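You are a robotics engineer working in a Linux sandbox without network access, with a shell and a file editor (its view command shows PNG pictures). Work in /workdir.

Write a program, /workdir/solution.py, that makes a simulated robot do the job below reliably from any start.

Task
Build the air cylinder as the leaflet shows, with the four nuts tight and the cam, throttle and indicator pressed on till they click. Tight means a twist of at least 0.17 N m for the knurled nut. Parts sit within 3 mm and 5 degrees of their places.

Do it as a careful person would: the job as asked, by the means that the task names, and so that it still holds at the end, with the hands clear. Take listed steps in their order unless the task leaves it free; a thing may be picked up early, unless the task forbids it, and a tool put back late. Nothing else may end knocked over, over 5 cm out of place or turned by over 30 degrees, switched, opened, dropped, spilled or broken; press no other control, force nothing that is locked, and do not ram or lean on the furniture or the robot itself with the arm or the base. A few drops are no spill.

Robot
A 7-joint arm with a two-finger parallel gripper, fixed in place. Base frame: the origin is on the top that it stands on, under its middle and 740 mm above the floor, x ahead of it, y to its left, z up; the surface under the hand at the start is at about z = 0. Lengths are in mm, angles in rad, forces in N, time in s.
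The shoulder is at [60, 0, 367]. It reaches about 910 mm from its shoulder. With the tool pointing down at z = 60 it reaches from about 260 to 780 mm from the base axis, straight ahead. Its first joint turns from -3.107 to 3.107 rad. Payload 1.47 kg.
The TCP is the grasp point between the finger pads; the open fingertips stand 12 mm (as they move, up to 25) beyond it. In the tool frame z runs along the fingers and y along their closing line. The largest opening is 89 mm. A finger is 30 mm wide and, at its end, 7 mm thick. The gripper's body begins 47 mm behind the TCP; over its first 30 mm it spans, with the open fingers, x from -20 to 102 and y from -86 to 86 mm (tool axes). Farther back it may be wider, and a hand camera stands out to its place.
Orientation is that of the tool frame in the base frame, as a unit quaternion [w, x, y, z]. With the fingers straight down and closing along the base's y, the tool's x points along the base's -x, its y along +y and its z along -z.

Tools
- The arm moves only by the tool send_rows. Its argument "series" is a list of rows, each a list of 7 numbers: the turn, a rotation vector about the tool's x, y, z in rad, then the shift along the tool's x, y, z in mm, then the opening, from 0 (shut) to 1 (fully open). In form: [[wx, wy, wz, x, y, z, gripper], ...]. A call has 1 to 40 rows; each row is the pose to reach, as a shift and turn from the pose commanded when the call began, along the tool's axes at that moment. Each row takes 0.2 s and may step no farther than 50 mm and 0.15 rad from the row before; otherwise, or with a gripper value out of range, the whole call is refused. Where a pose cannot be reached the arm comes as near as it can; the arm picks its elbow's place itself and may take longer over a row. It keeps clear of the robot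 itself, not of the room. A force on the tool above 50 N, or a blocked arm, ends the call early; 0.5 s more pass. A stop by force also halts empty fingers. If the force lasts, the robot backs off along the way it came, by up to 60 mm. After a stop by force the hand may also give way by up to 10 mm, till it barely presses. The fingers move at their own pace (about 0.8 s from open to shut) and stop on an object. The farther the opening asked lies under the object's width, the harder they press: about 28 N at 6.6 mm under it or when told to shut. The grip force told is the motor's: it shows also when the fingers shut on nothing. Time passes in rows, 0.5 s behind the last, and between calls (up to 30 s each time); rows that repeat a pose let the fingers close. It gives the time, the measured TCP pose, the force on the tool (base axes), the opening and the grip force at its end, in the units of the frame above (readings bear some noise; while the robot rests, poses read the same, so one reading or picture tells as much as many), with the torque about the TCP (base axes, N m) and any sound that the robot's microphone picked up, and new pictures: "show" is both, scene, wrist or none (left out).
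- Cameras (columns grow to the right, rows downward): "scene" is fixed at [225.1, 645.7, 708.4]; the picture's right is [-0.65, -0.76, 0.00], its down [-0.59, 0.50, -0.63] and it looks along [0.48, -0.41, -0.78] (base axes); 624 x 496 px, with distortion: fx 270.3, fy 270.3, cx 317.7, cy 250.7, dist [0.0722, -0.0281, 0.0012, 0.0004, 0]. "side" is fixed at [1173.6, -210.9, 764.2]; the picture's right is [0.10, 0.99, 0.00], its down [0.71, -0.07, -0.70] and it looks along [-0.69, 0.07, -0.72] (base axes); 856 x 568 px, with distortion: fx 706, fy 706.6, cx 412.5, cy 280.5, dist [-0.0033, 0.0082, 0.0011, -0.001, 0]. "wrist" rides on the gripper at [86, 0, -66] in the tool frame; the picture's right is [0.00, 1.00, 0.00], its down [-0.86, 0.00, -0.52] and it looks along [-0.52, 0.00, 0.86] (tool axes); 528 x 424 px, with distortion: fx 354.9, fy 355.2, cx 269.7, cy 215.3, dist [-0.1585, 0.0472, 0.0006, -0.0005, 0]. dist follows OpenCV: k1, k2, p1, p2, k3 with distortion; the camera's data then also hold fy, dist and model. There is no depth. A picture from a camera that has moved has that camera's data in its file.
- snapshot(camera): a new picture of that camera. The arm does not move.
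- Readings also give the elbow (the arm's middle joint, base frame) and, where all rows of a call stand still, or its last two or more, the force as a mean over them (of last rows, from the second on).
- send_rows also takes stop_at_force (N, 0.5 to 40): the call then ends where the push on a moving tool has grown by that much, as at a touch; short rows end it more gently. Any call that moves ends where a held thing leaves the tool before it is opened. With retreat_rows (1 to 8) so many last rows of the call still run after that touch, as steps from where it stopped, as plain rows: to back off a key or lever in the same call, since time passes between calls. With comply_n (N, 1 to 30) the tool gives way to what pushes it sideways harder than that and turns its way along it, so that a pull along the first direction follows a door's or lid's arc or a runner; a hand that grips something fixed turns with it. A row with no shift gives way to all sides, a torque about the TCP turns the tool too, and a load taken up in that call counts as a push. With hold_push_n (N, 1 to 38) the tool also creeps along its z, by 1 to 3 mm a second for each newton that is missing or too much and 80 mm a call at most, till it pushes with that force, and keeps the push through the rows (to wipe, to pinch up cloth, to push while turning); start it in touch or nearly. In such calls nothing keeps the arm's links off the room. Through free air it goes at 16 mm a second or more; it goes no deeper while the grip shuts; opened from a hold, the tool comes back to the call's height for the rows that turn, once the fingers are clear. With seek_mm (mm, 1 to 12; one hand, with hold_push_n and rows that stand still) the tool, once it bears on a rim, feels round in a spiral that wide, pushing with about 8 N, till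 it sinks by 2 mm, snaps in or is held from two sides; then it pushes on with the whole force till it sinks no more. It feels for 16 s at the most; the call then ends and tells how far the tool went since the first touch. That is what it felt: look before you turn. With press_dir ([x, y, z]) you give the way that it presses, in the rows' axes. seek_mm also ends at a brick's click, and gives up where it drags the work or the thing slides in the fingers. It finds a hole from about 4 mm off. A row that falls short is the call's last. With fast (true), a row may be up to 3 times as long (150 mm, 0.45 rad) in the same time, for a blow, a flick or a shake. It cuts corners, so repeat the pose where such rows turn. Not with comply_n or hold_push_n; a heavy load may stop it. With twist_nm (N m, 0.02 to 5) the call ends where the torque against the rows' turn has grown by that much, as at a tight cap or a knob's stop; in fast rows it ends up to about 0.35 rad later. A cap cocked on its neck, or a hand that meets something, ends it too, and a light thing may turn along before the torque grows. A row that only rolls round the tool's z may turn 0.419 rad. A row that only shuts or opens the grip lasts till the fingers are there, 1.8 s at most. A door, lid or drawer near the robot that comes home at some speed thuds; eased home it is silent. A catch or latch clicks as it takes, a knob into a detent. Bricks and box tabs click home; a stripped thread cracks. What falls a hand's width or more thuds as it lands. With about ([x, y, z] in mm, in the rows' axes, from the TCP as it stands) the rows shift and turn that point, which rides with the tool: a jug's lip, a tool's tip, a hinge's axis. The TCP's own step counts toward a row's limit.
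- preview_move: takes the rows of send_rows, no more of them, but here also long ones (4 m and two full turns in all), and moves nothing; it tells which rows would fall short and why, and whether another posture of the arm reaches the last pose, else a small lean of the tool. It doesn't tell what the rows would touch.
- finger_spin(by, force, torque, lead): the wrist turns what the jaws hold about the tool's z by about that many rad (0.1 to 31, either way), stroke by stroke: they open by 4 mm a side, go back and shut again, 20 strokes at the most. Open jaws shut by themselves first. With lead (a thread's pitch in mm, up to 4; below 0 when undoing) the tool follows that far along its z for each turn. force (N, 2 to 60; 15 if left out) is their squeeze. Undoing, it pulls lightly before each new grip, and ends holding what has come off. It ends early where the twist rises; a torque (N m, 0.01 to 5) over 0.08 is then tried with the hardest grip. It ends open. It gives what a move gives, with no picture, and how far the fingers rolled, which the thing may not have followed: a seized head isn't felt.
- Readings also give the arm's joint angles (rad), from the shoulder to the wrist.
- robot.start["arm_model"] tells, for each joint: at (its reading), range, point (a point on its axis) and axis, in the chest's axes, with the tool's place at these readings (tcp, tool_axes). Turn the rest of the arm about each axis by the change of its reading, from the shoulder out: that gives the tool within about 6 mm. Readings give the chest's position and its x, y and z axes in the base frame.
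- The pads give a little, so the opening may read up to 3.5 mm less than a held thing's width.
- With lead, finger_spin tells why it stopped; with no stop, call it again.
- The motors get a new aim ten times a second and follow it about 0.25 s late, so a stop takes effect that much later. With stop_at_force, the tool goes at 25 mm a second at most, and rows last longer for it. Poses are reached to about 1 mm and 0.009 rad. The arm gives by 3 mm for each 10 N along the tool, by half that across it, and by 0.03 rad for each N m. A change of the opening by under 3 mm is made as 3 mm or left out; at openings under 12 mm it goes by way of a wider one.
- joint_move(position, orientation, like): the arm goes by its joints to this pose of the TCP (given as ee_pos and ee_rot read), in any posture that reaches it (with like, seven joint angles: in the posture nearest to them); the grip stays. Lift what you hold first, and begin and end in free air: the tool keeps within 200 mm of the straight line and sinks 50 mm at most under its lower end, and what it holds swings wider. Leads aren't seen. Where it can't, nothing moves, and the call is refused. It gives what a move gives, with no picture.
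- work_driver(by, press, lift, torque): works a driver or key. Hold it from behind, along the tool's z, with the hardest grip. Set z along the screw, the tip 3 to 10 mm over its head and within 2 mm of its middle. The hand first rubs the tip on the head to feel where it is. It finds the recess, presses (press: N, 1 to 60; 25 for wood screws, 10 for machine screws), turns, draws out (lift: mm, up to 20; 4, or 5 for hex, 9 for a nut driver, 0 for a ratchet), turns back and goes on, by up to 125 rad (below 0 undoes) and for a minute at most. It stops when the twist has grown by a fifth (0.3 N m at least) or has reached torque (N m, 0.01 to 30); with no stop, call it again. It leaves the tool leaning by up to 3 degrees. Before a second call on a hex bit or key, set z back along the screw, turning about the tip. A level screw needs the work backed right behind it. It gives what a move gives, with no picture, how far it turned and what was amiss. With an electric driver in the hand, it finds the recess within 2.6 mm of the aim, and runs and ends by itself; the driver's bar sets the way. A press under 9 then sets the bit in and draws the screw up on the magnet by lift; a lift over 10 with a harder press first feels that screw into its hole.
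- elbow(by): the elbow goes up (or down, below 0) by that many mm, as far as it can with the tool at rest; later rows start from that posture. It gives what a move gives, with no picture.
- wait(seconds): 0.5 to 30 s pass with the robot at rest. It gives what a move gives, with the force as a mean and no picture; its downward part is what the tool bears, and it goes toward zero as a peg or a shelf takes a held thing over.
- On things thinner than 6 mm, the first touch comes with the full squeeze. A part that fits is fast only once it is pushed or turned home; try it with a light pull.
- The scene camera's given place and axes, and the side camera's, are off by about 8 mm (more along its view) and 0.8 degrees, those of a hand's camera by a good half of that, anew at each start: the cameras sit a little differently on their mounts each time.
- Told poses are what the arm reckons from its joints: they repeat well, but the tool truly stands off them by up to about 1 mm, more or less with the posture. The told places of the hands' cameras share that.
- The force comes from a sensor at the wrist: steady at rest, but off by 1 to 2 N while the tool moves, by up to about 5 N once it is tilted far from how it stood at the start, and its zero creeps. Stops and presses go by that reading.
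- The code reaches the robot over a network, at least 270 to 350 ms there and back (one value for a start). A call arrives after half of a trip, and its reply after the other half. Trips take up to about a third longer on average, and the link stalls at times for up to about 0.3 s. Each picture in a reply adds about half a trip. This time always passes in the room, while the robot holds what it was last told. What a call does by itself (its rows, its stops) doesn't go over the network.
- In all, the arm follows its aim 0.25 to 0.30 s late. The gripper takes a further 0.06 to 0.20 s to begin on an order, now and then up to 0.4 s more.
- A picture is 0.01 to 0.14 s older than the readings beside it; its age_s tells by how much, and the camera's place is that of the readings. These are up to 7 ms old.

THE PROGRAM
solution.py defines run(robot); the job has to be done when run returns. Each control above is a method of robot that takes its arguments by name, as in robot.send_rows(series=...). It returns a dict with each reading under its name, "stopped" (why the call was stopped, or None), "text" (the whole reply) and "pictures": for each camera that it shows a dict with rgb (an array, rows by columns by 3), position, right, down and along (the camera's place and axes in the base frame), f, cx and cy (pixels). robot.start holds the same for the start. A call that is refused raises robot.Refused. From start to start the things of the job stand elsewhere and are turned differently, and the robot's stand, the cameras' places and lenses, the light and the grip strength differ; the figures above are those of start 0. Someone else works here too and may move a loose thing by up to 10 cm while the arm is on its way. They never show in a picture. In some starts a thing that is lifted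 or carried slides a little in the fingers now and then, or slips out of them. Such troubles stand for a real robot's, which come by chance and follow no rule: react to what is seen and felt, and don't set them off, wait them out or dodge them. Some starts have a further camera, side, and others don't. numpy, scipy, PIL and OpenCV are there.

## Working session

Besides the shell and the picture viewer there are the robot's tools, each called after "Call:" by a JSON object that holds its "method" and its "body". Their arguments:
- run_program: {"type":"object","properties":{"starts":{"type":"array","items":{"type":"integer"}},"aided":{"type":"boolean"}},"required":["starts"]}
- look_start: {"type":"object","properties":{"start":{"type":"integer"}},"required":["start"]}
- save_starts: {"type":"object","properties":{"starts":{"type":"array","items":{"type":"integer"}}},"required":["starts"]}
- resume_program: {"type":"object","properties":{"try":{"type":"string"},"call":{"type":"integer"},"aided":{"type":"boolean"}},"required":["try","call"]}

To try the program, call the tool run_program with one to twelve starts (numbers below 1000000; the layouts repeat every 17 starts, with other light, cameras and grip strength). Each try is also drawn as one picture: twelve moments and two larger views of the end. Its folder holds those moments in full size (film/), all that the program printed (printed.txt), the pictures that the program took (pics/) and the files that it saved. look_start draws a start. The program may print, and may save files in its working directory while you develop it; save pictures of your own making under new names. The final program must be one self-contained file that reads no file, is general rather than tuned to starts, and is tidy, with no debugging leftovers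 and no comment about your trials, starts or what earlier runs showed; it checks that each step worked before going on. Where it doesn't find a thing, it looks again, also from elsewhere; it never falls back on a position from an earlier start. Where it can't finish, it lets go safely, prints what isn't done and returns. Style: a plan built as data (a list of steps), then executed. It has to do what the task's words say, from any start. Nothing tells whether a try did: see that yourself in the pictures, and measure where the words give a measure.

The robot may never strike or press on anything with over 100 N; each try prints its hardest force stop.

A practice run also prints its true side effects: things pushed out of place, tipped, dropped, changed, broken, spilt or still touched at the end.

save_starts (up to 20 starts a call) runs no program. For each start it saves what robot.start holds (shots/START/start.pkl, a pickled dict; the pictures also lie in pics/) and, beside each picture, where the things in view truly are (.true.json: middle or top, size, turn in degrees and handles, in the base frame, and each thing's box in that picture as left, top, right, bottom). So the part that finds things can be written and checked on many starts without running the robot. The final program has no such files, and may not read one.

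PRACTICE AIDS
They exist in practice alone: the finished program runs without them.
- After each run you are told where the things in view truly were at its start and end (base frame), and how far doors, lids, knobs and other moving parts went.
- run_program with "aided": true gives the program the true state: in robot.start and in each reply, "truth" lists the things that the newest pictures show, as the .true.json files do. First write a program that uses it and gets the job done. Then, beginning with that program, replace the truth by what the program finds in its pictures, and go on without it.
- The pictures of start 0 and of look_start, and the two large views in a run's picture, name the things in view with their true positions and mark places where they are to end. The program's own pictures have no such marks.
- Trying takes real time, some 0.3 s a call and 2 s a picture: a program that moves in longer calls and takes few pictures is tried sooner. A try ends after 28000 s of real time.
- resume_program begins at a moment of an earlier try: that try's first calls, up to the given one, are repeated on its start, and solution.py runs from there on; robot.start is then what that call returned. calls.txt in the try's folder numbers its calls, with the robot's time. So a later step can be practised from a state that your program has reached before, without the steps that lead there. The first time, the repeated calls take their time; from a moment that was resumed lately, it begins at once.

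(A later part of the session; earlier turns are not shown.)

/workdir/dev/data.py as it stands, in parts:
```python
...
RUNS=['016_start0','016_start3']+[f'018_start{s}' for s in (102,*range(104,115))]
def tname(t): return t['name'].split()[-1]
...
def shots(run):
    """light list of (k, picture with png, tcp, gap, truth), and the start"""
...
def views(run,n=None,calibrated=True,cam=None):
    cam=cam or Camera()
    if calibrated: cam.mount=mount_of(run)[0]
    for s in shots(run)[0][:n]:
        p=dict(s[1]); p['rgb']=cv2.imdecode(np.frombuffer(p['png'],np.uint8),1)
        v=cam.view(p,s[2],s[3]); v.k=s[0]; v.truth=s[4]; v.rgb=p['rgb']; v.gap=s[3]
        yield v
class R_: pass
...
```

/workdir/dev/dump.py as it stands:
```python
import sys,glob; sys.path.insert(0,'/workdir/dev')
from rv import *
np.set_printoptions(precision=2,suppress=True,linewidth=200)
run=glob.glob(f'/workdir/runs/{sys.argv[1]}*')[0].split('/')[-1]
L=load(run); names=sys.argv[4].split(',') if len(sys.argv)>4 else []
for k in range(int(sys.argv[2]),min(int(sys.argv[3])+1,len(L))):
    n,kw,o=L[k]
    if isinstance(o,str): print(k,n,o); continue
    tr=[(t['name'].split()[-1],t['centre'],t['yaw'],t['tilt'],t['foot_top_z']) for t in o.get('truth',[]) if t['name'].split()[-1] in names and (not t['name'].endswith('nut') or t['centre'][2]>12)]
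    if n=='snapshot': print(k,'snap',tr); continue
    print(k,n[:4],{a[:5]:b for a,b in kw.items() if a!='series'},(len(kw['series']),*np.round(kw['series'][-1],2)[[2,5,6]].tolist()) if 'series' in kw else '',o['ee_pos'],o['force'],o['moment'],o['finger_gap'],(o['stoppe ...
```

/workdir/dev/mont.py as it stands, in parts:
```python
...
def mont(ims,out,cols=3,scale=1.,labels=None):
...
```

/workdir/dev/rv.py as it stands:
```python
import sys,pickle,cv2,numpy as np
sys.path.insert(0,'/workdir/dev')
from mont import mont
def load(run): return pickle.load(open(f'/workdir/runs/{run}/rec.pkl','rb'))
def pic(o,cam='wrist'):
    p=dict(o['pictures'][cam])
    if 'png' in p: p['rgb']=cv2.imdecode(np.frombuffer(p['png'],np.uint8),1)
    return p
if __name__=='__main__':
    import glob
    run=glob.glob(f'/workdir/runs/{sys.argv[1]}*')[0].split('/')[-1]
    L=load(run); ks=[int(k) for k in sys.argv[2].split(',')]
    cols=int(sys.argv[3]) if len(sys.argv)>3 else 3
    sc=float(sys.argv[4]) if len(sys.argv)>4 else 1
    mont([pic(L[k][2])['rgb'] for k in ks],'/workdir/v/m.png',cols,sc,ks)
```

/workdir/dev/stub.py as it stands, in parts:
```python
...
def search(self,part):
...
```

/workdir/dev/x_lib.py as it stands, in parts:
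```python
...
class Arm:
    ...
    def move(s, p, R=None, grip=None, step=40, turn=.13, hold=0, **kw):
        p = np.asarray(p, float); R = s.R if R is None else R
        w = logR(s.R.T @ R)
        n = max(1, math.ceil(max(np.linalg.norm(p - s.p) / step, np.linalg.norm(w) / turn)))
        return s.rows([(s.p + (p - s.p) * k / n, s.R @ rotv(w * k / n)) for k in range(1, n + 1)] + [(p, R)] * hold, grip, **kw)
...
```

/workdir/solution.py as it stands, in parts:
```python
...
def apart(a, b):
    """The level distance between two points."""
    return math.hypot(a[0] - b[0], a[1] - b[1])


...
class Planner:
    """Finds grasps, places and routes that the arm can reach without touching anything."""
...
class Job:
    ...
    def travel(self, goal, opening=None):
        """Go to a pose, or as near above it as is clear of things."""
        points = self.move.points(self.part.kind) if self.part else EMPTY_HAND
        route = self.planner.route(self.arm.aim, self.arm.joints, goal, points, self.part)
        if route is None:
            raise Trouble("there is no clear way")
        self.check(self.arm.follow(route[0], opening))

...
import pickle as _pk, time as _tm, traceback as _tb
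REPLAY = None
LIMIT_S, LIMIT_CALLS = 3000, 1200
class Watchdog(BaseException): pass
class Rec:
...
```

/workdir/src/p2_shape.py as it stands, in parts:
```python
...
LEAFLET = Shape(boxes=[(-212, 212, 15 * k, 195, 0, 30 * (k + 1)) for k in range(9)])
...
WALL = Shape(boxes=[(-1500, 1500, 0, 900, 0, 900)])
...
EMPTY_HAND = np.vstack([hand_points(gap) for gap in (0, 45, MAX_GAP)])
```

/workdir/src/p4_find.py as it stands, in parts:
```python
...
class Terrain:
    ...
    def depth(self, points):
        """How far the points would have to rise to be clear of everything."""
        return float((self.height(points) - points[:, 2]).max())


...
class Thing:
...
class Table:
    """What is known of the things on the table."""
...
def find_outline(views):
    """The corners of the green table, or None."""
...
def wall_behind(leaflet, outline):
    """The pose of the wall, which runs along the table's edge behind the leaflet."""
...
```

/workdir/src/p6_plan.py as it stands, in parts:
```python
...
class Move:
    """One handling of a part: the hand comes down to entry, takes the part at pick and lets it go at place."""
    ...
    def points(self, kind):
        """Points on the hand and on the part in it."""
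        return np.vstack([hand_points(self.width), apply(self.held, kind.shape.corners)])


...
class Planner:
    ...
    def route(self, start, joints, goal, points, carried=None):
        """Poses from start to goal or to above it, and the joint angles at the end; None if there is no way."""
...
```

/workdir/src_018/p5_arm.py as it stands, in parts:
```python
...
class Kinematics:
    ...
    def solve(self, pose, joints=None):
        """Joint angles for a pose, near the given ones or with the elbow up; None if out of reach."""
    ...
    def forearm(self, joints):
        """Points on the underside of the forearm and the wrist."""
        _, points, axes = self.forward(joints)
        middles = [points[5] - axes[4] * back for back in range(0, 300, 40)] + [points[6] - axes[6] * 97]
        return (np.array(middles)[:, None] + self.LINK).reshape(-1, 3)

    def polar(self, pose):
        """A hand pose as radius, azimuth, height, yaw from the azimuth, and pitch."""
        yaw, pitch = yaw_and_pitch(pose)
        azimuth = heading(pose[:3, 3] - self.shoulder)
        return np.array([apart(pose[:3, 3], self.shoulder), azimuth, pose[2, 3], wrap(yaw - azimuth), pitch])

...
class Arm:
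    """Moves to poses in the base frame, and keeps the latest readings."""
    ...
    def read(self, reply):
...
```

```bash
cd /workdir && python - <<'E'
import re,glob
for f in sorted(glob.glob('runs/018_*/printed.txt')):
    L=open(f).read().splitlines(); cur=None; out=[]
    i=0
    for l in L:
        m=re.match(r'\[(\d+) t=\d+ rt=\d+\] (\w+) (.*)',l)
        if not m: continue
        k,tag,rest=m.groups()
        if tag=='move': cur=dict(name=rest.split()[0],mv=rest,pr=[],held=[],base=[]); out.append(cur)
        elif cur and tag=='probe': cur['pr'].append((k,rest))
        elif cur and tag in('held','base'): cur[tag].append((k,re.search(r'array\((\[.*?\])\), match=(.{4})',rest).groups()))
    for c in out:
        if c['pr'] and (c['name'] in('throttle','indicator') or len(c['pr'])>1):
            pl=re.findall(r'\[(.*?)\]',c['mv'])[1].split()
            print(f[-15:-12],c['name'][:4],'psi,p',pl[3:],'k',c['base'][0][0],'n',len(c['pr']),re.sub(r'\s+',' ',c['pr'][-1][1])[:42],'held',re.sub(r'\s+','',str(c['held'][-1][1])),'base',re.sub(r'\s+','',str(c['base'][0][1])))
E
```

```text
102 nut psi,p ['-0.04', '0.'] k 179 n 2 [1. 0.] [-27.05 28.42 120.3 ] [ 0.08 -0.35 held ('[-0.02,-0.24,0.2,0.02]','0.72') base ('[-0.12,0.01,-0.]','0.77')
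102 nut psi,p ['-0.15', '0.'] k 223 n 2 [1. 0.] [ 28.41 -28.83 119.8 ] [ 0.36 -0.2 held ('[-0.03,-0.18,-0.43,0.02]','0.71') base ('[0.28,0.63,-0.01]','0.66')
102 nut psi,p ['-0.06', '0.'] k 267 n 7 [ 0.5 -0.9] [ 29.2 26.78 120. ] [0.7 0.44  held ('[-0.04,-0.08,0.07,0.02]','0.70') base ('[-0.18,0.2,0.02]','0.61')
102 cam psi,p ['-0.11', '0.'] k 604 n 2 [1. 0.] [ 0.51 -0. 154.2 ] [ 0.51 -0.33 3. held ('[-0.1,-0.14,-0.23,-0.01]','0.53') base ('[0.06,0.04,0.]','0.73')
102 thro psi,p ['1.33', '-0.52'] k 630 n 11 [0. 2.] [-22.25 -59.84 34.1 ] [-0.66 0.47  held ('[0.,-0.13,-0.36,0.03]','0.49') base ('[-0.18,0.68,-0.]','0.84')
102 indi psi,p ['1.31', '-0.52'] k 685 n 11 [0. 2.] [ 21.65 -59.81 35.29] [-0.75 0.82  held ('[-0.06,0.17,-0.03,0.02]','0.59') base ('[-0.,-0.1,-0.]','0.82')
104 nut psi,p ['-0.2', '0.'] k 136 n 2 [1. 0.] [-28.07 28.02 119.8 ] [-0.21 -0.21 held ('[-0.02,-0.01,-0.41,0.02]','0.69') base ('[-0.06,-0.34,-0.]','0.78')
104 nut psi,p ['-0.24', '0.'] k 220 n 2 [1. 0.] [ 28.81 28.42 119.8 ] [0.14 0.57 0 held ('[-0.02,-0.11,-0.13,0.01]','0.76') base ('[0.16,-0.37,0.]','0.54')
104 nut psi,p ['-0.32', '0.'] k 264 n 2 [1. 0.] [-27.28 -28.03 120. ] [-0.64 0.07  held ('[-0.01,0.11,-0.07,0.01]','0.8,') base ('[0.17,0.76,-0.]','0.70')
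104 cam psi,p ['-0.29', '0.'] k 548 n 2 [1. 0.] [ 0.79 0.23 154.1 ] [-0.07 0.21 0. held ('[-0.04,0.01,-0.55,-0.02]','0.51') base ('[-0.1,0.11,0.]','0.71')
104 thro psi,p ['1.13', '-0.65'] k 576 n 1 [0. 0.] [-22.21 -62.85 34.81] [-1.26 -0.59 held ('[-0.08,0.17,0.06,0.01]','0.61') base ('[0.59,0.61,-0.]','0.79')
104 indi psi,p ['1.08', '-0.79'] k 614 n 1 [0. 0.] [ 21.43 -62.52 35.01] [-0.35 0.07  held ('[-0.01,0.16,0.38,-0.01]','0.54') base ('[-0.06,0.66,0.]','0.72')
105 nut psi,p ['0.48', '0.'] k 212 n 2 [1. 0.] [ 28.1 27.95 120. ] [-0.2 0.24 1.3 held ('[-0.03,0.04,0.17,0.01]','0.65') base ('[0.66,-0.07,0.]','0.50')
105 nut psi,p ['0.27', '0.'] k 256 n 5 [-1. 0.] [-28.81 -28.56 120.4 ] [-0.02 -0. held ('[-0.02,-0.04,0.12,0.02]','0.52') base ('[0.55,-0.06,-0.01]','0.77')
105 thro psi,p ['1.68', '-0.79'] k 584 n 26 [-1.5 2.6] [-23.23 -58.85 35.03] [ 0.97 1. held ('[-0.01,0.3,0.02,0.01]','0.56') base ('[0.01,-0.42,0.]','0.50')
105 indi psi,p ['-1.96', '1.57'] k 685 n 5 [-1. 0.] [ 21.27 -62.34 35.18] [-0.18 -0.0 held ('[0.04,0.03,1.42,0.01]','0.61') base ('[0.06,0.12,0.]','0.74')
106 nut psi,p ['0.08', '0.'] k 292 n 5 [-1. 0.] [ 27.42 28.23 119.9 ] [-0.18 0.37 held ('[-0.03,-0.04,-0.21,0.01]','0.55') base ('[1.01,-0.11,0.]','0.73')
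106 cam psi,p ['0.04', '0.'] k 623 n 7 [ 0.5 -0.9] [ -0.03 -0.61 154.1 ] [-0.42 0 held ('[-0.05,-0.,0.07,-0.01]','0.47') base ('[0.16,0.18,0.]','0.74')
106 thro psi,p ['-1.11', '1.05'] k 665 n 5 [-1. 0.] [-22.86 -61.76 35.54] [ 0.09 -0.5 held ('[0.06,0.01,2.17,-0.]','0.71') base ('[0.55,0.92,-0.03]','0.45')
107 cap psi,p ['0.06', '0.'] k 132 n 3 [0.5 0.9] [ 0.4 1.03 94.9 ] [-0.24 0.2 0.  held ('[0.08,-0.12,-0.36,-0.01]','0.53') base ('[0.09,-0.,0.]','0.72')
107 nut psi,p ['0.13', '0.'] k 157 n 11 [0. 2.] [-28.32 29.32 121.1 ] [-0.04 -0.5  held ('[-0.06,-0.03,-0.24,0.02]','0.63') base ('[0.28,-0.14,-0.01]','0.69')
107 nut psi,p ['-0.01', '0.'] k 227 n 4 [-0.5 0.9] [ 27.86 -26.86 119.8 ] [ 0.02 - held ('[-0.05,0.04,-0.43,0.01]','0.76') base ('[-0.28,0.71,-0.]','0.71')
107 nut psi,p ['-0.02', '0.'] k 276 n 12 [-1. 1.7] [ 27.09 29.68 119.6 ] [-0.05 0.0 held ('[-0.01,0.03,-0.32,0.01]','0.81') base ('[0.19,-0.11,-0.01]','0.63')
107 nut psi,p ['0.1', '0.'] k 364 n 4 [-0.5 0.9] [-28.27 -26.93 120. ] [ 0.33 -0 held ('[-0.05,0.13,-0.25,0.01]','0.66') base ('[-0.22,-0.18,0.01]','0.73')
107 bush psi,p ['0.05', '0.'] k 633 n 11 [0. 2.] [ 0.26 1.89 116.9 ] [-0.28 0.06 1. held ('[-0.04,0.,-0.45,-0.02]','0.70') base ('[-0.58,0.12,0.01]','0.70')
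107 cam psi,p ['0.06', '0.'] k 681 n 3 [0.5 0.9] [ 0.33 1.08 153.9 ] [0.22 0.02 0 held ('[-0.07,-0.01,-0.96,-0.02]','0.54') base ('[0.16,0.08,-0.]','0.74')
107 thro psi,p ['-2.05', '1.18'] k 710 n 1 [0. 0.] [-21.97 -61.45 34.87] [-0.3 0.29 0 held ('[0.05,-0.01,0.64,-0.]','0.73') base ('[0.77,0.68,0.]','0.80')
107 indi psi,p ['0.', '-0.79'] k 763 n 1 [0. 0.] [ 21.93 -62.07 36.55] [-0.08 -0.05 held ('[-0.03,0.23,-0.05,0.02]','0.70') base ('[-0.13,1.23,-0.01]','0.74')
108 nut psi,p ['-0.74', '0.'] k 196 n 5 [-1. 0.] [-28.06 27.54 120. ] [ 0.92 -0.11 held ('[-0.02,-0.17,0.29,0.01]','0.65') base ('[0.01,0.42,-0.]','0.51')
108 bush psi,p ['-0.65', '0.'] k 573 n 5 [-1. 0.] [ -0.79 0.14 116.12] [ 0.51 -0.05 held ('[-0.04,0.01,-0.32,0.]','0.58') base ('[-0.19,-0.2,-0.]','0.66')
108 cam psi,p ['-0.66', '0.'] k 603 n 37 [ 2.8 -1. ] [ 2.64 -1.12 163. ] [-0.12 0.1 held ('[-0.06,-0.,-0.13,-0.03]','0.59') base ('[-0.06,0.12,0.]','0.70')
108 thro psi,p ['1.83', '1.44'] k 757 n 8 [2. 0.] [-20.83 -62.16 37.75] [ 0.92 -0.21 held ('[0.04,0.05,0.32,0.02]','0.66') base ('[0.2,0.05,0.]','0.80')
108 indi psi,p ['1.87', '1.57'] k 802 n 37 [ 2.8 -1. ] [ 24.94 -62.7 47.07] [-0.21 0. held ('[0.04,0.15,0.85,0.01]','0.66') base ('[0.49,0.02,-0.]','0.71')
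108 indi psi,p ['1.87', '1.57'] k 934 n 2 [1. 0.] [ 22.47 -61.98 34.7 ] [ 0.03 -0.3  held ('[0.04,0.15,-0.,0.02]','0.68') base ('[-0.39,-0.07,-0.]','0.80')
109 nut psi,p ['0.07', '0.'] k 167 n 2 [1. 0.] [-27.33 27.95 119.6 ] [-0.85 0.13  held ('[-0.04,0.05,0.03,0.03]','0.57') base ('[0.07,-0.11,-0.]','0.69')
109 nut psi,p ['0.07', '0.'] k 267 n 6 [-0.5 -0.9] [ 28.3 27.32 119.7 ] [ 0. -0.1 held ('[-0.04,-0.01,0.22,0.03]','0.61') base ('[0.35,0.48,-0.]','0.59')
110 cap psi,p ['-0.09', '0.'] k 129 n 17 [-0. -2.] [ 0.71 -1.97 95.01] [-0.1 -0.1 0 held ('[-0.03,-1.01,-0.64,0.]','0.46') base ('[0.25,-0.73,0.]','0.61')
110 nut psi,p ['-0.02', '0.'] k 195 n 7 [ 0.5 -0.9] [-27.23 26.44 119.3 ] [-0.89 - held ('[-0.04,-0.15,-0.5,0.01]','0.77') base ('[0.66,0.97,-0.]','0.69')
110 nut psi,p ['-0.17', '0.'] k 253 n 7 [ 0.5 -0.9] [ 28.23 -29.64 119.7 ] [-2.1 - held ('[-0.02,-0.1,-0.2,0.02]','0.79') base ('[-0.26,-1.32,-0.]','0.39')
110 nut psi,p ['-0.03', '0.'] k 311 n 7 [ 0.5 -0.9] [ 28.52 26.93 119.3 ] [-0.09 - held ('[-0.02,-0.14,-0.5,0.01]','0.78') base ('[1.25,-0.65,0.01]','0.47')
110 nut psi,p ['-0.15', '0.'] k 369 n 8 [2. 0.] [-26.99 -29.03 119.81] [-0.68 -0.5 held ('[-0.03,-0.04,-0.2,0.01]','0.73') base ('[-1.77,1.49,-0.]','0.69')
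110 bush psi,p ['-0.11', '0.'] k 635 n 18 [ 1. -1.7] [ 0.46 -1.93 115.91] [0.19 0.11 held ('[-0.03,-0.03,-0.31,-0.02]','0.73') base ('[0.52,1.11,-0.]','0.61')
110 cam psi,p ['-0.1', '0.'] k 704 n 9 [1.7 1. ] [ 1.32 0.58 153.6 ] [0. 0. 0.7] held ('[-0.01,-0.37,2.63,-0.05]','0.15') base ('[0.16,0.08,0.]','0.63')
110 indi psi,p ['-2.39', '1.57'] k 819 n 37 [ 2.8 -1. ] [ 24.38 -63.14 46.65] [-0.03 0 held ('[-0.,-0.39,0.24,-0.]','0.23') base ('[-0.78,-0.08,0.01]','0.32')
110 indi psi,p ['-1.36', '1.57'] k 951 n 37 [ 2.8 -1. ] [ 24.59 -62.92 46.35] [0.2 0.0 held ('[-0.01,-1.02,0.56,-0.02]','0.33') base ('[0.22,-2.01,-0.01]','0.37')
110 indi psi,p ['-1.37', '1.57'] k 1083 n 12 [-1. 1.7] [ 20.8 -60.3 34.72] [-0.09 -0.21 held ('[-0.01,-1.35,0.66,-0.01]','0.29') base ('[0.05,-0.01,-0.]','0.53')
111 nut psi,p ['0.57', '0.'] k 220 n 2 [1. 0.] [ 28.03 -28.25 120.1 ] [-0.87 -0.3 held ('[-0.04,-0.02,-0.07,0.01]','0.44') base ('[0.21,0.42,-0.]','0.63')
111 bush psi,p ['0.64', '0.'] k 554 n 3 [0.5 0.9] [ -0.34 -0.04 116.2 ] [-0.74 -0. held ('[-0.03,-0.02,-0.13,0.]','0.60') base ('[0.61,-0.4,-0.]','0.54')
111 thro psi,p ['0.84', '-0.79'] k 601 n 1 [0. 0.] [-21.85 -62.05 34.58] [ 0.38 0.18  held ('[-0.08,0.17,-0.2,0.01]','0.65') base ('[0.64,0.05,-0.01]','0.64')
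111 indi psi,p ['0.51', '-0.52'] k 624 n 25 [-0.5 3. ] [ 22.24 -59.17 35.19] [ 0.27 -0 held ('[-0.01,0.04,0.67,-0.04]','0.59') base ('[-0.25,0.35,0.]','0.73')
112 cam psi,p ['-0.62', '0.'] k 595 n 4 [-0.5 0.9] [ 0.16 0.78 154.3 ] [-0.14 -0.2 held ('[0.,0.01,0.25,-0.02]','0.44') base ('[0.23,-0.28,-0.]','0.62')
113 nut psi,p ['-0.24', '0.'] k 267 n 5 [-1. 0.] [ 27.84 28.13 120. ] [ 0.82 -0.43 held ('[-0.02,-0.04,-0.1,0.]','0.65') base ('[0.27,0.03,-0.]','0.74')
113 bush psi,p ['-0.21', '0.'] k 565 n 4 [-0.5 0.9] [ -0.16 0.14 116.2 ] [-0.23 -0. held ('[-0.01,-0.07,0.12,-0.02]','0.74') base ('[-0.03,0.14,-0.]','0.70')
113 thro psi,p ['-1.65', '-0.65'] k 618 n 25 [-0.5 3. ] [-22.06 -58.98 34.95] [0.75 0.1 held ('[0.03,0.05,0.11,-0.]','0.67') base ('[0.29,0.53,-0.]','0.83')
113 indi psi,p ['-1.64', '-0.79'] k 716 n 37 [ 2.8 -1. ] [ 24.06 -62.35 46.28] [-0.22 - held ('[-0.02,-0.32,-0.15,0.]','0.64') base ('[0.36,-0.7,-0.01]','0.63')
113 indi psi,p ['-1.64', '-0.79'] k 848 n 1 [0. 0.] [ 21.52 -62.66 34.85] [ 0.31 -0.39 held ('[-0.02,0.31,0.28,-0.01]','0.56') base ('[-0.11,1.09,0.]','0.65')
114 bush psi,p ['0.1', '0.'] k 542 n 7 [ 0.5 -0.9] [ 0.39 -0.59 116.2 ] [0.1 0.35 held ('[-0.03,-0.01,0.32,-0.02]','0.54') base ('[-0.27,-0.3,0.]','0.6,')
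114 indi psi,p ['-2.67', '-0.39'] k 664 n 4 [-0.5 0.9] [ 21.53 -60.94 34.94] [-0.22 -0 held ('[0.,0.07,-0.24,-0.02]','0.60') base ('[0.99,-0.92,0.]','0.84')
```

```bash
cd /workdir && cat > dev/replay_old.py <<'E'
import sys,pickle,types,os,io,contextlib
run=sys.argv[1]; os.makedirs('/tmp/rp',exist_ok=True); os.chdir('/tmp/rp')
src=open(f'/workdir/runs/{run}/solution.py').read().replace('REPLAY = None',f'REPLAY = ("{run}",10**6)')
M=types.ModuleType('sol'); sys.modules['sol']=M; exec(compile(src,'sol','exec'),M.__dict__)
cases=[]
def state(job):
    t=job.table
    return dict(n=job.arm.robot.n,aim=job.arm.aim,joints=job.arm.joints,base=t.base,leaf=t.fixtures[1][1],loose=[(x.name,x.pose) for x in t.loose],built=[(x.name,x.pose) for x in t.built],outline=t.outline)
tr=M.Job.travel
def travel(self,goal,opening=None):
    st=state(self)
    try: return tr(self,goal,opening)
    except M.Trouble as e:
        if 'clear way' in str(e): cases.append(dict(st,kind='route',goal=goal,part=self.part and self.table.loose.index(self.part),move=self.part and self.move.__dict__))
        raise
M.Job.travel=travel
nm=M.Planner.next_move
def next_move(self,part,step):
    st=dict(state(M.JOB),part=self.table.loose.index(part),step=step.__dict__)
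    try: m=nm(self,part,step)
    except M.Trouble: cases.append(dict(st,kind='noway')); raise
    cases.append(dict(st,kind='final' if m.final else 'relay')); return m
M.Planner.next_move=next_move
class Dummy:
    Refused=type('Refused',(Exception,),{}); start=None
    def __getattr__(s,n): raise M.Watchdog()
M.Rec.save=lambda s:None
with contextlib.redirect_stdout(io.StringIO()),contextlib.redirect_stderr(io.StringIO()): M.run(Dummy())
pickle.dump(cases,open(f'/workdir/cache/{run}_cases.pkl','wb'))
print(run,M.JOB.arm.robot.n,[(c['kind'],c['n']) for c in cases if c['kind']!='final'])
E
(for s in 106 107 108 109 110; do python dev/replay_old.py 018_start$s; done > /tmp/a.txt 2>&1 &) ; for s in 111 112 113 114; do python dev/replay_old.py 018_start$s; done; cat /tmp/a.txt
python - <<'E'
exec(open('/workdir/dev/data.py').read())
import re
for run in RUNS:
    last={}; P=open(f'runs/{run}/printed.txt').read(); moves=[(int(k),n) for k,n in re.findall(r'\[(\d+) t=\d+ rt=\d+\] move (\w+)',P)]
    for s in shots(run)[0]:
        for t in s[4]:
            n=tname(t)
            if n=='nut' or t['foot_top_z'][0]>1: 
                if n!='nut': last.pop(n,None)
                continue
            if n in last and apart(last[n][1],t['centre'])>12: print(run[-3:],n,'moved',round(apart(last[n][1],t['centre'])),'between',last[n][0],s[0],'moves',[m for m in moves if last[n][0]-25<m[0]<s[0]][-3:])
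            last[n]=(s[0],t['centre'])
E
```

```text
018_start111 30 []
018_start112 811 [('relay', 27), ('relay', 115), ('relay', 273), ('relay', 534), ('route', 544), ('relay', 549), ('relay', 615), ('relay', 630), ('relay', 638), ('relay', 653), ('relay', 668), ('relay', 683), ('relay', 698), ('relay', 713), ('relay', 728), ('relay', 743), ('relay', 761), ('relay', 768), ('relay', 775), ('relay', 782), ('relay', 789), ('relay', 796), ('relay', 803)]
018_start113 860 [('relay', 41), ('relay', 74), ('relay', 126), ('route', 136), ('relay', 141), ('relay', 306), ('relay', 315), ('noway', 318), ('noway', 320), ('noway', 322), ('noway', 323), ('noway', 324), ('noway', 325), ('noway', 326)]
018_start114 679 [('relay', 45), ('relay', 97), ('route', 107), ('relay', 112), ('relay', 588), ('route', 598), ('relay', 603), ('route', 677)]
018_start106 755 [('relay', 45), ('route', 55), ('relay', 60), ('relay', 93), ('relay', 148), ('route', 158), ('relay', 163), ('relay', 331), ('relay', 688), ('relay', 705), ('relay', 712), ('relay', 719), ('relay', 726), ('relay', 733), ('relay', 740), ('relay', 747)]
018_start107 774 [('relay', 27), ('relay', 336), ('relay', 720), ('route', 745)]
018_start108 948 [('relay', 86), ('relay', 135), ('route', 145), ('relay', 150)]
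018_start109 29 []
018_start110 1130 [('relay', 100), ('relay', 738), ('relay', 746), ('relay', 754), ('noway', 762), ('noway', 764), ('relay', 766), ('relay', 775), ('relay', 784), ('relay', 792), ('noway', 801), ('noway', 803)]
rt3 spring moved 53 between 84 88 moves [(64, 'sleeve'), (82, 'spring')]
102 sleeve moved 100 between 85 89 moves [(64, 'piston'), (83, 'sleeve')]
109 bush moved 12 between 129 134 moves [(119, 'cap')]
109 bush moved 71 between 575 579 moves [(555, 'bush'), (558, 'bush'), (573, 'bush')]
```

```bash
cd /workdir && cat > dev/cases.py <<'E'
exec(open('/workdir/dev/data.py').read())
def outline_of(run):
    f=f'/workdir/cache/{run}_outline.pkl'
    if not os.path.exists(f): pickle.dump(find_outline(list(views(run,7))),open(f,'wb'))
    return pickle.load(open(f,'rb'))
def setup(run,c):
    r=R_(); r.start=shots(run)[1]; arm=Arm(r); tb=Table(); arm.aim,arm.joints=c['aim'],c['joints']; tb.base=c['base']; tb.outline=outline_of(run)
    tb.fixtures+=[(LEAFLET,c['leaf']),(WALL,wall_behind(c['leaf'],tb.outline))]
    tb.loose=[Thing(*x) for x in c['loose']]; tb.built=[Thing(*x) for x in c['built']]
    return arm,tb,Planner(arm,tb)
def allcases(kind):
    for f in sorted(glob.glob('/workdir/cache/*_cases.pkl')):
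        run=os.path.basename(f)[:-10]
        for c in pickle.load(open(f,'rb')):
            if c['kind'] in kind: yield run,c
E
cat > dev/t8.py <<'E'
exec(open('/workdir/dev/cases.py').read())
for run,c in allcases(['route']):
    arm,tb,pl=setup(run,c); K=arm.kinematics
    part=None if c['part'] is None else tb.loose[c['part']]
    pts=Move(**c['move']).points(part.kind) if part else EMPTY_HAND
    print(run[-3:],c['n'],part and part.name,'from',K.polar(arm.aim),'to',K.polar(c['goal']),'q',arm.joints,'upq',K.solve(arm.aim),'goalq',K.solve(c['goal']))
    def trace(poses,joints,terrain):
        for i,pose in enumerate(poses):
            b=joints; joints=K.solve(pose,joints)
            why='ik' if joints is None else 'q5' if abs(joints[4])>2.3 else f'forearm {terrain.depth(K.forearm(joints)):.0f}' if terrain.depth(K.forearm(joints))>-5 else 'jump' if np.abs(joints-b).max()>.7 else None
            if why: print('    ',i,len(poses),why,K.polar(pose),b if joints is None else joints); return None
        return joints
    pl.trace=trace; print('   ok' if pl.route(arm.aim,arm.joints,c['goal'],pts,part) else '   none')
print(K.limits.T)
E
python dev/t8.py
```

```text
106 55 piston from [796.58  -0.92  83.24   0.     0.52] to [686.02  -0.9   80.9    2.87   0.53] q [-0.83  1.23 -0.13  1.03  0.25  0.37 -0.14] upq [-0.92  1.23  0.    1.04  0.    0.36 -0.  ] goalq None
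     10 23 ik [744.11  -0.91  86.     1.36   0.53] [-1.19  1.44  0.48  0.58  0.06  1.08 -1.49]
     41 47 ik [658.48  -0.91  88.73   2.25   0.42] [-1.17  1.23  0.36  0.83 -0.03  1.34 -2.21]
     36 41 ik [642.46  -0.9  137.78   2.87   0.35] [-1.13  1.16  0.5   0.8  -0.36  1.56 -2.76]
     59 64 ik [642.34  -0.9  137.99   2.87   0.35] [-1.08  1.13  0.34  0.81 -0.22  1.54 -2.81]
   none
106 158 cap from [762.19  -0.7   45.56   0.75   0.39] to [679.21  -0.72  43.6    3.14   0.4 ] q [-0.72  1.34 -0.1   0.81  0.54  0.78 -1.12] upq [-0.83  1.33  0.15  0.85  0.23  0.72 -1.01] goalq None
     3 19 ik [745.34  -0.71  48.66   1.23   0.39] [-0.79  1.43 -0.03  0.61  0.47  1.01 -1.43]
     38 43 ik [653.5   -0.72  50.32   2.62   0.31] [-0.8   1.26  0.07  0.83  0.1   1.3  -2.59]
     24 38 ik [566.97  -0.72 258.3    3.06   0.01] [-0.79  0.44  0.08  1.71 -0.04  1.02 -2.98]
     46 60 ik [560.    -0.72 259.5    3.06   0.  ] [-0.79  0.38  0.08  1.79 -0.04  0.97 -2.98]
   none
107 745 indicator from [366.37  -0.3   53.47  -0.02   0.78] to [518.04  -0.56  99.92   0.    -0.82] q [-0.22  0.92 -0.05  2.81  0.02 -1.36  0.07] upq [-0.33  0.92  0.04  2.81  0.04 -1.38 -0.02] goalq None
     16 17 ik [518.04  -0.56 181.85   0.    -0.82] [-0.56  0.93  0.04  1.09 -0.02  1.82  0.02]
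     24 25 ik [518.04  -0.56 181.81   0.    -0.82] [-0.41  0.99 -0.22  1.01  0.14  1.88 -0.08]
     26 27 ik [518.04  -0.56 169.02   0.    -0.82] [-0.56  1.   -0.    1.01  0.    1.83 -0.  ]
     37 38 ik [518.04  -0.56 169.02   0.    -0.82] [-0.45  1.01 -0.21  1.01  0.14  1.83 -0.08]
   none
108 145 cap from [737.33   0.02  42.89  -0.36   0.13] to [680.61   0.06  40.8    3.14   0.13] q [ 0.13  1.35 -0.24  0.76  0.23  0.93  0.3 ] upq [ 0.04  1.33 -0.02  0.77 -0.03  0.92  0.4 ] goalq None
     27 28 ik [680.61   0.06  45.8    3.14   0.13] [-0.06  1.37  0.32  0.67 -0.31  1.27 -2.93]
     50 51 ik [680.61   0.06  45.86   3.14   0.13] [-0.11  1.31  0.4   0.8  -0.4   1.21 -2.88]
     47 48 ik [680.61   0.06  60.     3.14   0.13] [-0.14  1.22  0.43  0.9  -0.43  1.22 -2.98]
     69 70 ik [680.61   0.06  60.     3.14   0.13] [-0.14  1.21  0.42  0.9  -0.42  1.22 -2.98]
   none
112 544 bush from [795.88  -0.79  53.26  -0.     0.39] to [684.98  -0.78  51.41  -2.6    0.39] q [-0.78  1.41 -0.04  0.71  0.05  0.63 -0.02] upq [-0.79  1.41 -0.    0.7   0.    0.64  0.  ] goalq None
     9 21 ik [743.59  -0.78  56.41  -1.23   0.39] [-0.52  1.42 -0.49  0.68  0.13  0.96  1.25]
     43 47 ik [666.67  -0.78  57.28  -2.22   0.33] [-0.44  1.3  -0.55  0.88  0.3   1.23  2.08]
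     37 41 ik [659.12  -0.78 106.55  -2.6    0.31] [-0.49  1.24 -0.61  0.78  0.43  1.48  2.48]
     62 66 ik [658.93  -0.78 106.91  -2.6    0.31] [-0.51  1.22 -0.54  0.79  0.36  1.46  2.5 ]
   none
113 136 cap from [793.19   0.38  45.56  -0.12   0.39] to [678.77   0.18  43.7   -3.14   0.39] q [ 0.38  1.42  0.01  0.71 -0.1   0.63  0.19] upq [ 0.4   1.41 -0.03  0.72 -0.04  0.62  0.17] goalq None
     7 25 ik [757.13   0.32  48.71  -1.07   0.39] [ 0.52  1.44 -0.33  0.63 -0.03  0.9   1.14]
     44 50 ik [655.01   0.22  50.21  -2.54   0.31] [ 0.48  1.29 -0.43  0.82  0.24  1.31  2.39]
     41 45 ik [651.64   0.18 130.69  -3.14   0.3 ] [ 0.4   1.19 -0.58  0.77  0.51  1.56  2.97]
     65 69 ik [651.55   0.18 130.84  -3.14   0.3 ] [ 0.38  1.18 -0.52  0.78  0.45  1.55  2.98]
   none
114 107 spring from [825.96  -0.44  54.8    0.     0.66] to [686.92  -0.37  52.9    2.61   0.65] q [-0.41  1.44 -0.06  0.79  0.12  0.26 -0.07] upq [-0.44  1.44  0.    0.8   0.    0.25 -0.  ] goalq None
     8 21 ik [767.04  -0.41  57.9    1.11   0.65] [-0.79  1.49  0.68  0.73 -0.06  0.78 -1.32]
     43 48 ik [663.08  -0.38  61.15   2.12   0.53] [-0.69  1.42  0.52  0.62 -0.1   1.42 -2.11]
     36 42 ik [643.29  -0.37 137.35   2.61   0.43] [-0.62  1.28  0.64  0.59 -0.4   1.69 -2.53]
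     61 67 ik [643.32  -0.37 137.28   2.61   0.43] [-0.57  1.25  0.44  0.6  -0.22  1.67 -2.58]
   none
114 598 throttle from [447.75  -0.05  48.79  -1.47  -0.  ] to [443.34  -0.06  10.7    2.65  -3.14] q [-0.06  0.52  0.01  2.31 -0.    0.31  1.48] upq [-0.05  0.52  0.    2.31  0.    0.32  1.47] goalq None
     17 43 ik [446.02  -0.06 121.12   0.14  -1.23] [-0.15  1.45  0.34  0.57 -0.28  2.31  0.09]
     33 59 ik [447.42  -0.06 119.8    0.12  -1.21] [-0.1   1.4   0.14  0.63 -0.12  2.26  0.04]
     60 73 forearm 11 [446.    -0.06 180.68   2.65  -1.89] [-1.88 -1.68  2.54  2.2   1.62 -1.17 -2.54]
     68 89 q5 [448.19  -0.06  86.29   2.65  -0.86] [-0.67  0.52  0.71  2.54 -2.32  0.91 -0.49]
   none
114 677 None from [319.98  -0.54 108.95  -2.66  -0.39] to [335.32  -0.52 113.46  -0.2    0.  ] q [ 1.16 -0.29 -1.86  3.01  0.1  -0.26  2.33] upq [ 1.14 -0.34 -1.76  3.    0.41 -0.27  2.1 ] goalq [-0.52  0.06 -0.    2.73 -0.    0.35  0.2 ]
     0 21 jump [319.98  -0.54 148.35  -2.66  -0.39] [ 0.27 -0.29 -1.03  3.04 -0.09 -0.04  2.51]
     0 26 jump [319.98  -0.54 147.51  -2.66  -0.39] [ 0.28 -0.29 -1.04  3.04 -0.08 -0.05  2.51]
     0 25 jump [319.98  -0.54 147.93  -2.66  -0.39] [ 0.28 -0.29 -1.03  3.04 -0.09 -0.05  2.51]
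     0 29 jump [319.98  -0.54 148.41  -2.66  -0.39] [ 0.27 -0.29 -1.03  3.04 -0.09 -0.04  2.51]
   none
[[-2.98 -1.95 -2.98  0.55 -2.98 -1.59 -2.98]
 [ 2.98  1.99  2.98  3.09  2.98  3.04  2.98]]
```

```bash
cd /workdir && grep -v probe runs/018_start110/printed.txt | sed -n '/^\[73[0-9]/,/^\[80[3-9]/p' | cut -c1-210 | head -50; echo; grep -v probe runs/018_start112/printed.txt | sed -n '/^\[61[0-9]/,/^\[66[0-9]/p' | cut -c1-180 | head -30
```

```text
[734 t=1360 rt=1967] touch 1.1413601349978535 [0.3 0.  1.1]
[735 t=1364 rt=1975] pressed 0.04136013499785918 [ 0.4 -0.4  1.4] ['snap']
[738 t=1366 rt=1978] in None
[738 t=1366 rt=1978] DONE cam [('base', [471.0, 34.0, 63.0], 0, [0.0, 126.0]), ('cam', [470.0, 18.0, 165.0], 0, [153.0, 176.0])]
[738 t=1366 rt=1979] move throttle [269.38   0.86  26.75  -0.47   0.  ] [376.     0.6   26.75   0.     0.  ] False
[740 t=1370 rt=1982] seen Fit(x=array([-1.13,  1.23,  0.02]), match=0.6307940944548576, count=124)
[744 t=1378 rt=1987] low [-0.09 -0.05 -0.04] 0.18790978900456834
[746 t=1381 rt=1989] move throttle [269.54   0.86  26.75  -0.46   0.  ] [376.     0.6   26.75   0.     0.  ] False
[748 t=1384 rt=1991] seen Fit(x=array([ 0.27, -0.39,  0.01]), match=0.645516845703125, count=125)
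[752 t=1393 rt=1998] low [ 0.41  0.41 -0.01] 0.2048399488804704
[754 t=1396 rt=2000] move throttle [269.4    0.86  26.75  -0.45   0.  ] [376.     0.6   26.75   0.     0.  ] False
[756 t=1398 rt=2003] seen Fit(x=array([ 0.18, -0.18, -0.  ]), match=0.6582852172851562, count=125)
[760 t=1407 rt=2009] low [0.55 0.41 0.01] 0.16607544785839015
[762 t=1410 rt=2013] TROUBLE there is no way to take the throttle
[764 t=1415 rt=2019] TROUBLE there is no way to take the throttle
[766 t=1420 rt=2022] move throttle [268.49   0.86  28.63  -0.45  -0.13] [375.02   0.6   28.63   0.    -0.13] False
[768 t=1422 rt=2024] seen Fit(x=array([-0.07,  0.2 , -0.  ]), match=0.6223935773295741, count=124)
[772 t=1431 rt=2030] low [ 0.13  0.13 -0.01] 0.19679991404215494
[775 t=1436 rt=2032] move throttle [268.61   0.86  28.63  -0.45  -0.13] [375.02   0.6   28.63   0.    -0.13] False
[777 t=1438 rt=2034] seen Fit(x=array([ 0.07, -0.23,  0.  ]), match=0.6074888783116494, count=124)
[781 t=1447 rt=2039] low [0.11 0.18 0.  ] 0.17235294141267476
[784 t=1452 rt=2042] move throttle [269.36   0.86  26.75  -0.45   0.  ] [376.     0.6   26.75   0.     0.  ] False
[786 t=1454 rt=2043] seen Fit(x=array([-0.08,  0.26, -0.  ]), match=0.6540594482421875, count=125)
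[790 t=1462 rt=2047] low [-0.42 -0.16  0.  ] 0.1900226140426377
[792 t=1466 rt=2050] move throttle [269.51   0.86  26.75  -0.15   0.  ] [376.     0.6   26.75   0.     0.  ] False
[794 t=1469 rt=2052] seen Fit(x=array([-0.23, -0.56,  0.  ]), match=0.6913780333503844, count=126)
[798 t=1478 rt=2056] low [ 0.21 -0.59 -0.01] 0.17590431405716583
Traceback (most recent call last):
  File "solution.py", line 1357, in run
    try: JOB.perform(step)
         ~~~~~~~~~~~^^^^^^
  File "solution.py", line 1230, in perform
    raise Trouble(f"the {step.name} could not be fitted")
<run_path>.Trouble: the throttle could not be fitted
[800 t=1481 rt=2057] FAILED throttle
[800 t=1481 rt=2057] DONE throttle [('base', [471.0, 34.0, 63.0], 0, [0.0, 126.0])]
[801 t=1482 rt=2062] TROUBLE there is no way to take the indicator
[803 t=1488 rt=2070] TROUBLE there is no way to take the indicator

[610 t=1200 rt=1351] touch 0.9413601349978649 [-0.4  0.1  0.7]
[611 t=1204 rt=1358] pressed -0.2586398650021522 [-0.5  0.2  0.9] ['snap']
[614 t=1206 rt=1362] in None
[614 t=1206 rt=1362] DONE cam [('base', [332.0, -303.0, 63.0], 0, [0.0, 126.0]), ('cam', [347.0, -301.0, 165.0], 0, [153.0, 176.0])]
[615 t=1208 rt=1363] move throttle [459.15  -0.54  26.75  -0.08   0.  ] [466.49  -0.54  26.75  -0.5    0.  ] False
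[617 t=1210 rt=1365] seen Fit(x=array([-0.15,  0.42, -0.  ]), match=0.6253230177511381, count=127)
[621 t=1220 rt=1417] low [ 0.17 -0.12  0.01] 0.496236316228317
[621 t=1220 rt=1417] H [28.   0.  18.2] [28.  -0.  18.2]
[625 t=1224 rt=1468] held Fit(x=array([-0.04, -0.13, -0.03,  0.01]), match=0.5587230438881732, count=94) [0.56, 0.19, 0.15]
[630 t=1235 rt=1527] move throttle [466.79  -0.54  26.75  -0.5    0.  ] [466.49  -0.54  26.75  -0.5    0.  ] False
[632 t=1237 rt=1546] seen Fit(x=array([0.9 , 0.39, 0.07]), match=0.34625701904296874, count=125)
[636 t=1246 rt=1597] low [0.31 0.38 0.01] 0.1941083326178082
[638 t=1250 rt=1615] move throttle [467.24  -0.53  26.75  -0.44   0.  ] [466.49  -0.54  26.75  -0.5    0.  ] False
[640 t=1252 rt=1630] seen Fit(x=array([ 2.19,  1.38, -0.06]), match=0.6374830322265626, count=125)
[644 t=1261 rt=1646] low [-0.1 -0.2 -0. ] 0.47069585121284097
[644 t=1261 rt=1646] H [27.89  0.   18.13] [28.   0.  18.2]
[648 t=1266 rt=1650] held Fit(x=array([-0.03, -0.11,  0.01,  0.  ]), match=0.5791180793275225, count=94) [0.58, 0.29, 0.15]
[653 t=1275 rt=1671] move throttle [466.88  -0.54  26.75  -0.5    0.  ] [466.49  -0.54  26.75  -0.5    0.  ] False
[655 t=1278 rt=1673] seen Fit(x=array([ 2.19,  1.08, -0.06]), match=0.4554479689825149, count=126)
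[659 t=1286 rt=1677] low [0.13 0.01 0.06] 0.4976059623386549
[659 t=1286 rt=1677] H [27.9  0.  18.2] [28.   0.  18.2]
[663 t=1291 rt=1681] held Fit(x=array([-0.03, -0.14,  0.04,  0.01]), match=0.509457121504114, count=94) [0.51, 0.29, 0.15]
```

```bash
cd /workdir && for s in 108 109; do grep -B3 -A3 "slipped" runs/018_start$s/printed.txt | cut -c1-200; done; python dev/dump.py 018_start109 126 136 cap; python dev/dump.py 018_start109 566 574 bush;  python dev/dump.py 018_start109 636 643 cam; python dev/dump.py 018_start108 112 122 spring
```

```text
[107 t=220 rt=205] low [-0.89 -0.04 -0.  ] 0.519400884234716
[107 t=220 rt=205] H [-1.01  0.   50.4 ] [ 0.    0.   50.46]
[111 t=225 rt=210] held Fit(x=array([-0.05,  0.36,  0.11,  0.  ]), match=0.5440590469925491, count=108) [0.54, 0.51, 0.37]
[112 t=228 rt=211] TROUBLE the spring slipped out
[116 t=234 rt=215] FOUND {'name': 'return spring', 'centre': [598.0, 255.0, 22.0], 'size': [36.0, 36.0, 43.0], 'yaw': -176.0, 'tilt': 0, 'foot_top_z': [0.0, 43.0]}
[116 t=234 rt=216] move spring [595.42   0.44  49.46   0.     0.  ] [499.38   0.56 128.46  -0.66   0.  ] True
[118 t=237 rt=218] seen Fit(x=array([-0.39, -0.28,  0.  ]), match=0.5316321963355655, count=126)
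[125 t=244 rt=233] low [-0.06 -0.17 -0.  ] 0.6567763355579453
[125 t=244 rt=233] H [-0.05  0.   24.9 ] [ 0.    0.   24.93]
[129 t=250 rt=241] held Fit(x=array([-0.35, -0.16, -0.05,  0.  ]), match=0.5327048591945482, count=230) [0.53, 0.14, 0.08]
[130 t=254 rt=244] TROUBLE the cap slipped out
[134 t=260 rt=248] FOUND {'name': 'front cap', 'centre': [475.0, -404.0, 18.0], 'size': [76.0, 76.0, 35.0], 'yaw': 128.0, 'tilt': 0, 'foot_top_z': [0.0, 35.0]}
[135 t=261 rt=249] move cap [579.1   -0.77  24.93   1.44   0.  ] [422.68  -0.8  119.93  -0.     0.  ] True
[137 t=265 rt=252] seen Fit(x=array([-0.84,  0.85,  0.01]), match=0.88642090085953, count=252)
--
[564 t=1103 rt=1286] low [-0.17 -0.08  0.  ] 0.605388523377094
[564 t=1103 rt=1286] H [-0.03  0.   39.7 ] [ 0.    0.   39.16]
[568 t=1108 rt=1292] held Fit(x=array([-0.05, -0.13,  0.  , -0.02]), match=0.7559908760918511, count=72) [0.76, 0.15, 0.13]
[569 t=1110 rt=1294] TROUBLE the bush slipped out
[573 t=1115 rt=1298] FOUND {'name': 'guide bush', 'centre': [428.0, -440.0, 10.0], 'size': [22.0, 21.0, 24.0], 'yaw': 5.0, 'tilt': 90, 'foot_top_z': [-3.0, 24.0]}
[573 t=1115 rt=1298] axis -174.29566338353618 Fit(x=array([0.42, 0.19, 0.1 ]), match=0.650998051961263, count=120)
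[573 t=1115 rt=1304] move bush [569.76  -0.88  27.16   0.98   0.  ] [553.87  -0.85  27.16   0.51   0.  ] False
--
[631 t=1256 rt=1413] low [-0.41  0.23 -0.  ] 0.3738319476445516
[631 t=1256 rt=1413] H [11.73  0.   29.35] [12.36 -0.   28.61]
[635 t=1261 rt=1418] held Fit(x=array([-0.04, -0.14,  0.08,  0.01]), match=0.3575042776159338, count=74) [0.36, 0.1, 0.09]
[638 t=1270 rt=1496] TROUBLE the cam slipped out
[642 t=1276 rt=1552] FOUND {'name': 'trip cam', 'centre': [457.0, -140.0, 11.0], 'size': [22.0, 22.0, 23.0], 'yaw': 47.0, 'tilt': 89, 'foot_top_z': [-5.0, 26.0]}
[642 t=1276 rt=1552] axis -132.1624914040956 Fit(x=array([-0.26,  1.42,  0.05]), match=0.6278367090706873, count=99)
[642 t=1276 rt=3914] TROUBLE there is no way to take the cam
126 send {} (2, 0.0, 0.0, 0.0) [572.5, -449.4, 25.1] [-0.1, -0.9, 0.5] [-0.05, -0.14, 0.0] 76.0  
127 send {} (1, -0.0, -7.96, 0.0) [571.6, -448.4, 30.7] [-0.8, 0.2, -2.8] [-0.01, -0.12, 0.0] 76.0  
128 send {} (2, 0.0, -14.0, 0.0) [571.4, -449.1, 46.1] [-0.6, 0.0, -2.6] [0.01, -0.11, 0.01] 76.0  
129 snap [('cap', [572.0, -449.0, 39.0], 110.0, 1, [21.0, 57.0])]
130 send {} (20, -0.42, -160.97, 0.0) [456.1, -377.0, 118.8] [-0.2, 0.0, -0.3] [0.0, -0.03, 0.0] 12.0 stopped in row 11: the held th 
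131 send {} (2, 0.0, 0.0, 1.0) [456.1, -377.0, 118.6] [-0.3, -0.3, -0.6] [0.04, -0.06, 0.01] 88.7  
132 send {} (5, 0.0, -49.75, 1.0) [456.5, -376.4, 168.5] [-0.3, 0.0, -0.3] [-0.01, -0.05, 0.0] 88.7  
133 send {} (5, -0.23, -62.04, 1.0) [435.1, -356.4, 231.2] [-0.8, -0.1, 0.0] [-0.02, -0.11, 0.04] 88.7  
134 snap [('cap', [475.0, -404.0, 18.0], 128.0, 0, [0.0, 35.0])]
135 elbo {'by': 300}  [435.1, -356.4, 230.5] [-0.7, -0.1, 0.2] [-0.02, -0.07, 0.02] 88.7  
136 send {} (12, -1.39, 122.45, 1.0) [475.0, -403.9, 125.1] [-0.3, -0.3, 0.0] [0.04, -0.06, 0.0] 88.7  
566 send {} (1, 0.0, -7.73, 0.0) [443.7, -444.4, 46.9] [-0.8, -0.7, -0.3] [0.07, -0.08, 0.01] 21.3  
567 send {} (2, 0.0, -14.08, 0.0) [444.5, -444.8, 60.8] [-0.3, -0.1, 0.1] [0.0, -0.04, 0.01] 21.3  
568 snap [('bush', [445.0, -446.0, 33.0], -87.0, 0, [21.0, 45.0])]
569 send {} (15, -0.05, -161.67, 0.0) [417.9, -398.3, 114.7] [0.1, -0.1, 0.1] [0.02, 0.01, 0.01] 0.0 stopped in row 5: the held thi 
570 send {} (2, 0.0, 0.0, 0.43) [417.8, -398.4, 114.6] [-0.2, -0.2, 0.2] [0.02, -0.03, 0.01] 38.0  
571 send {} (2, 0.0, -23.88, 0.43) [417.8, -397.8, 138.3] [-0.3, -0.2, 0.3] [0.03, -0.04, 0.01] 38.0  
572 send {} (5, -0.0, -92.15, 1.0) [398.5, -375.8, 230.4] [-1.0, -0.2, 0.7] [0.03, -0.08, 0.07] 88.3  
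573 snap [('bush', [428.0, -440.0, 10.0], 5.0, 90, [-3.0, 24.0])]
574 send {} (9, -0.92, 122.89, 1.0) [420.8, -441.4, 125.6] [-0.6, -0.2, 0.5] [0.03, -0.09, 0.01] 88.3  
636 send {} (14, 0.22, -84.06, 0.0) [415.9, -133.9, 56.9] [-0.5, -0.2, -0.4] [0.05, -0.08, -0.01] 21.7  
637 send {'stop_': 5} (6, 0.0, 18.56, 0.0) [416.0, -134.0, 37.6] [-0.7, -0.3, 0.1] [0.05, -0.13, -0.01] 21.7  
638 send {'stop_': 3} (7, 0.0, 7.21, 0.0) [416.0, -134.1, 29.4] [-0.5, -0.2, -0.2] [0.03, -0.07, 0.0] 0.0 stopped in row 7: the held thi 
639 send {} (2, 0.0, 0.0, 0.43) [416.0, -134.0, 29.4] [-0.6, -0.5, -0.2] [0.09, -0.09, -0.02] 38.0  
640 send {} (3, 0.0, -32.67, 0.43) [416.1, -134.1, 64.7] [-0.8, -0.1, 0.2] [0.02, -0.14, -0.01] 38.0  
641 send {} (9, 0.02, -142.16, 1.0) [387.3, -123.5, 230.4] [-0.6, -0.4, 0.9] [0.04, 0.0, 0.05] 88.7  
642 snap [('cam', [457.0, -140.0, 11.0], 47.0, 89, [-5.0, 26.0])]
112 send {} (16, 0.52, -162.03, 0.0) [584.7, 275.8, 133.2] [-0.5, 0.4, -0.3] [-0.06, -0.09, 0.0] 0.0 stopped in row 8: the held thi 
113 send {} (2, 0.0, 0.0, 0.58) [584.5, 275.7, 133.1] [-0.1, 0.5, -0.5] [-0.06, -0.02, 0.0] 52.0  
114 send {} (3, 0.0, -31.32, 0.58) [584.2, 276.0, 164.9] [-0.2, 0.4, -0.6] [-0.05, -0.03, 0.0] 52.0  
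115 send {} (5, -0.31, -65.98, 1.0) [557.8, 262.2, 231.1] [0.0, 0.5, -0.6] [-0.03, -0.03, -0.01] 88.9  
116 snap [('spring', [598.0, 255.0, 22.0], -176.0, 0, [0.0, 43.0])]
117 send {} (5, 0.04, 107.82, 1.0) [597.4, 255.4, 124.9] [-0.4, 0.6, -0.7] [-0.07, -0.07, 0.0] 88.9  
118 snap [('spring', [598.0, 255.0, 22.0], -176.0, 0, [0.0, 43.0])]
119 send {} (2, 0.0, 0.0, 0.58) [597.9, 255.2, 125.4] [-0.1, 0.3, -0.6] [-0.05, -0.02, -0.01] 52.0  
120 send {'stop_': 5} (17, -0.0, 75.9, 0.58) [598.1, 254.9, 49.6] [0.1, 0.4, -0.4] [-0.05, 0.0, 0.0] 52.0  
121 send {'stop_': 5} (2, -0.0, 0.04, 0.58) [598.1, 254.9, 49.7] [0.0, 0.5, -0.5] [-0.06, 0.0, 0.0] 52.0  
122 snap [('spring', [598.0, 255.0, 22.0], -176.0, 0, [0.0, 43.0])]
```

```bash
cd /workdir && cat > dev/t9.py <<'E'
exec(open('/workdir/dev/data.py').read())
import re
run=sys.argv[1]
ks=[int(k) for k in re.findall(r'\[(\d+) t=\d+ rt=\d+\] in None',open(f'runs/{run}/printed.txt').read())]
V=[v for v in views(run) if v.k in ks]; V=V[:6]+V[8:]
mont([v.rgb for v in V[:11]],'v/m.png',4,.75,[v.k for v in V])
E
python dev/t9.py 018_start102
```

```text
(no output)
```

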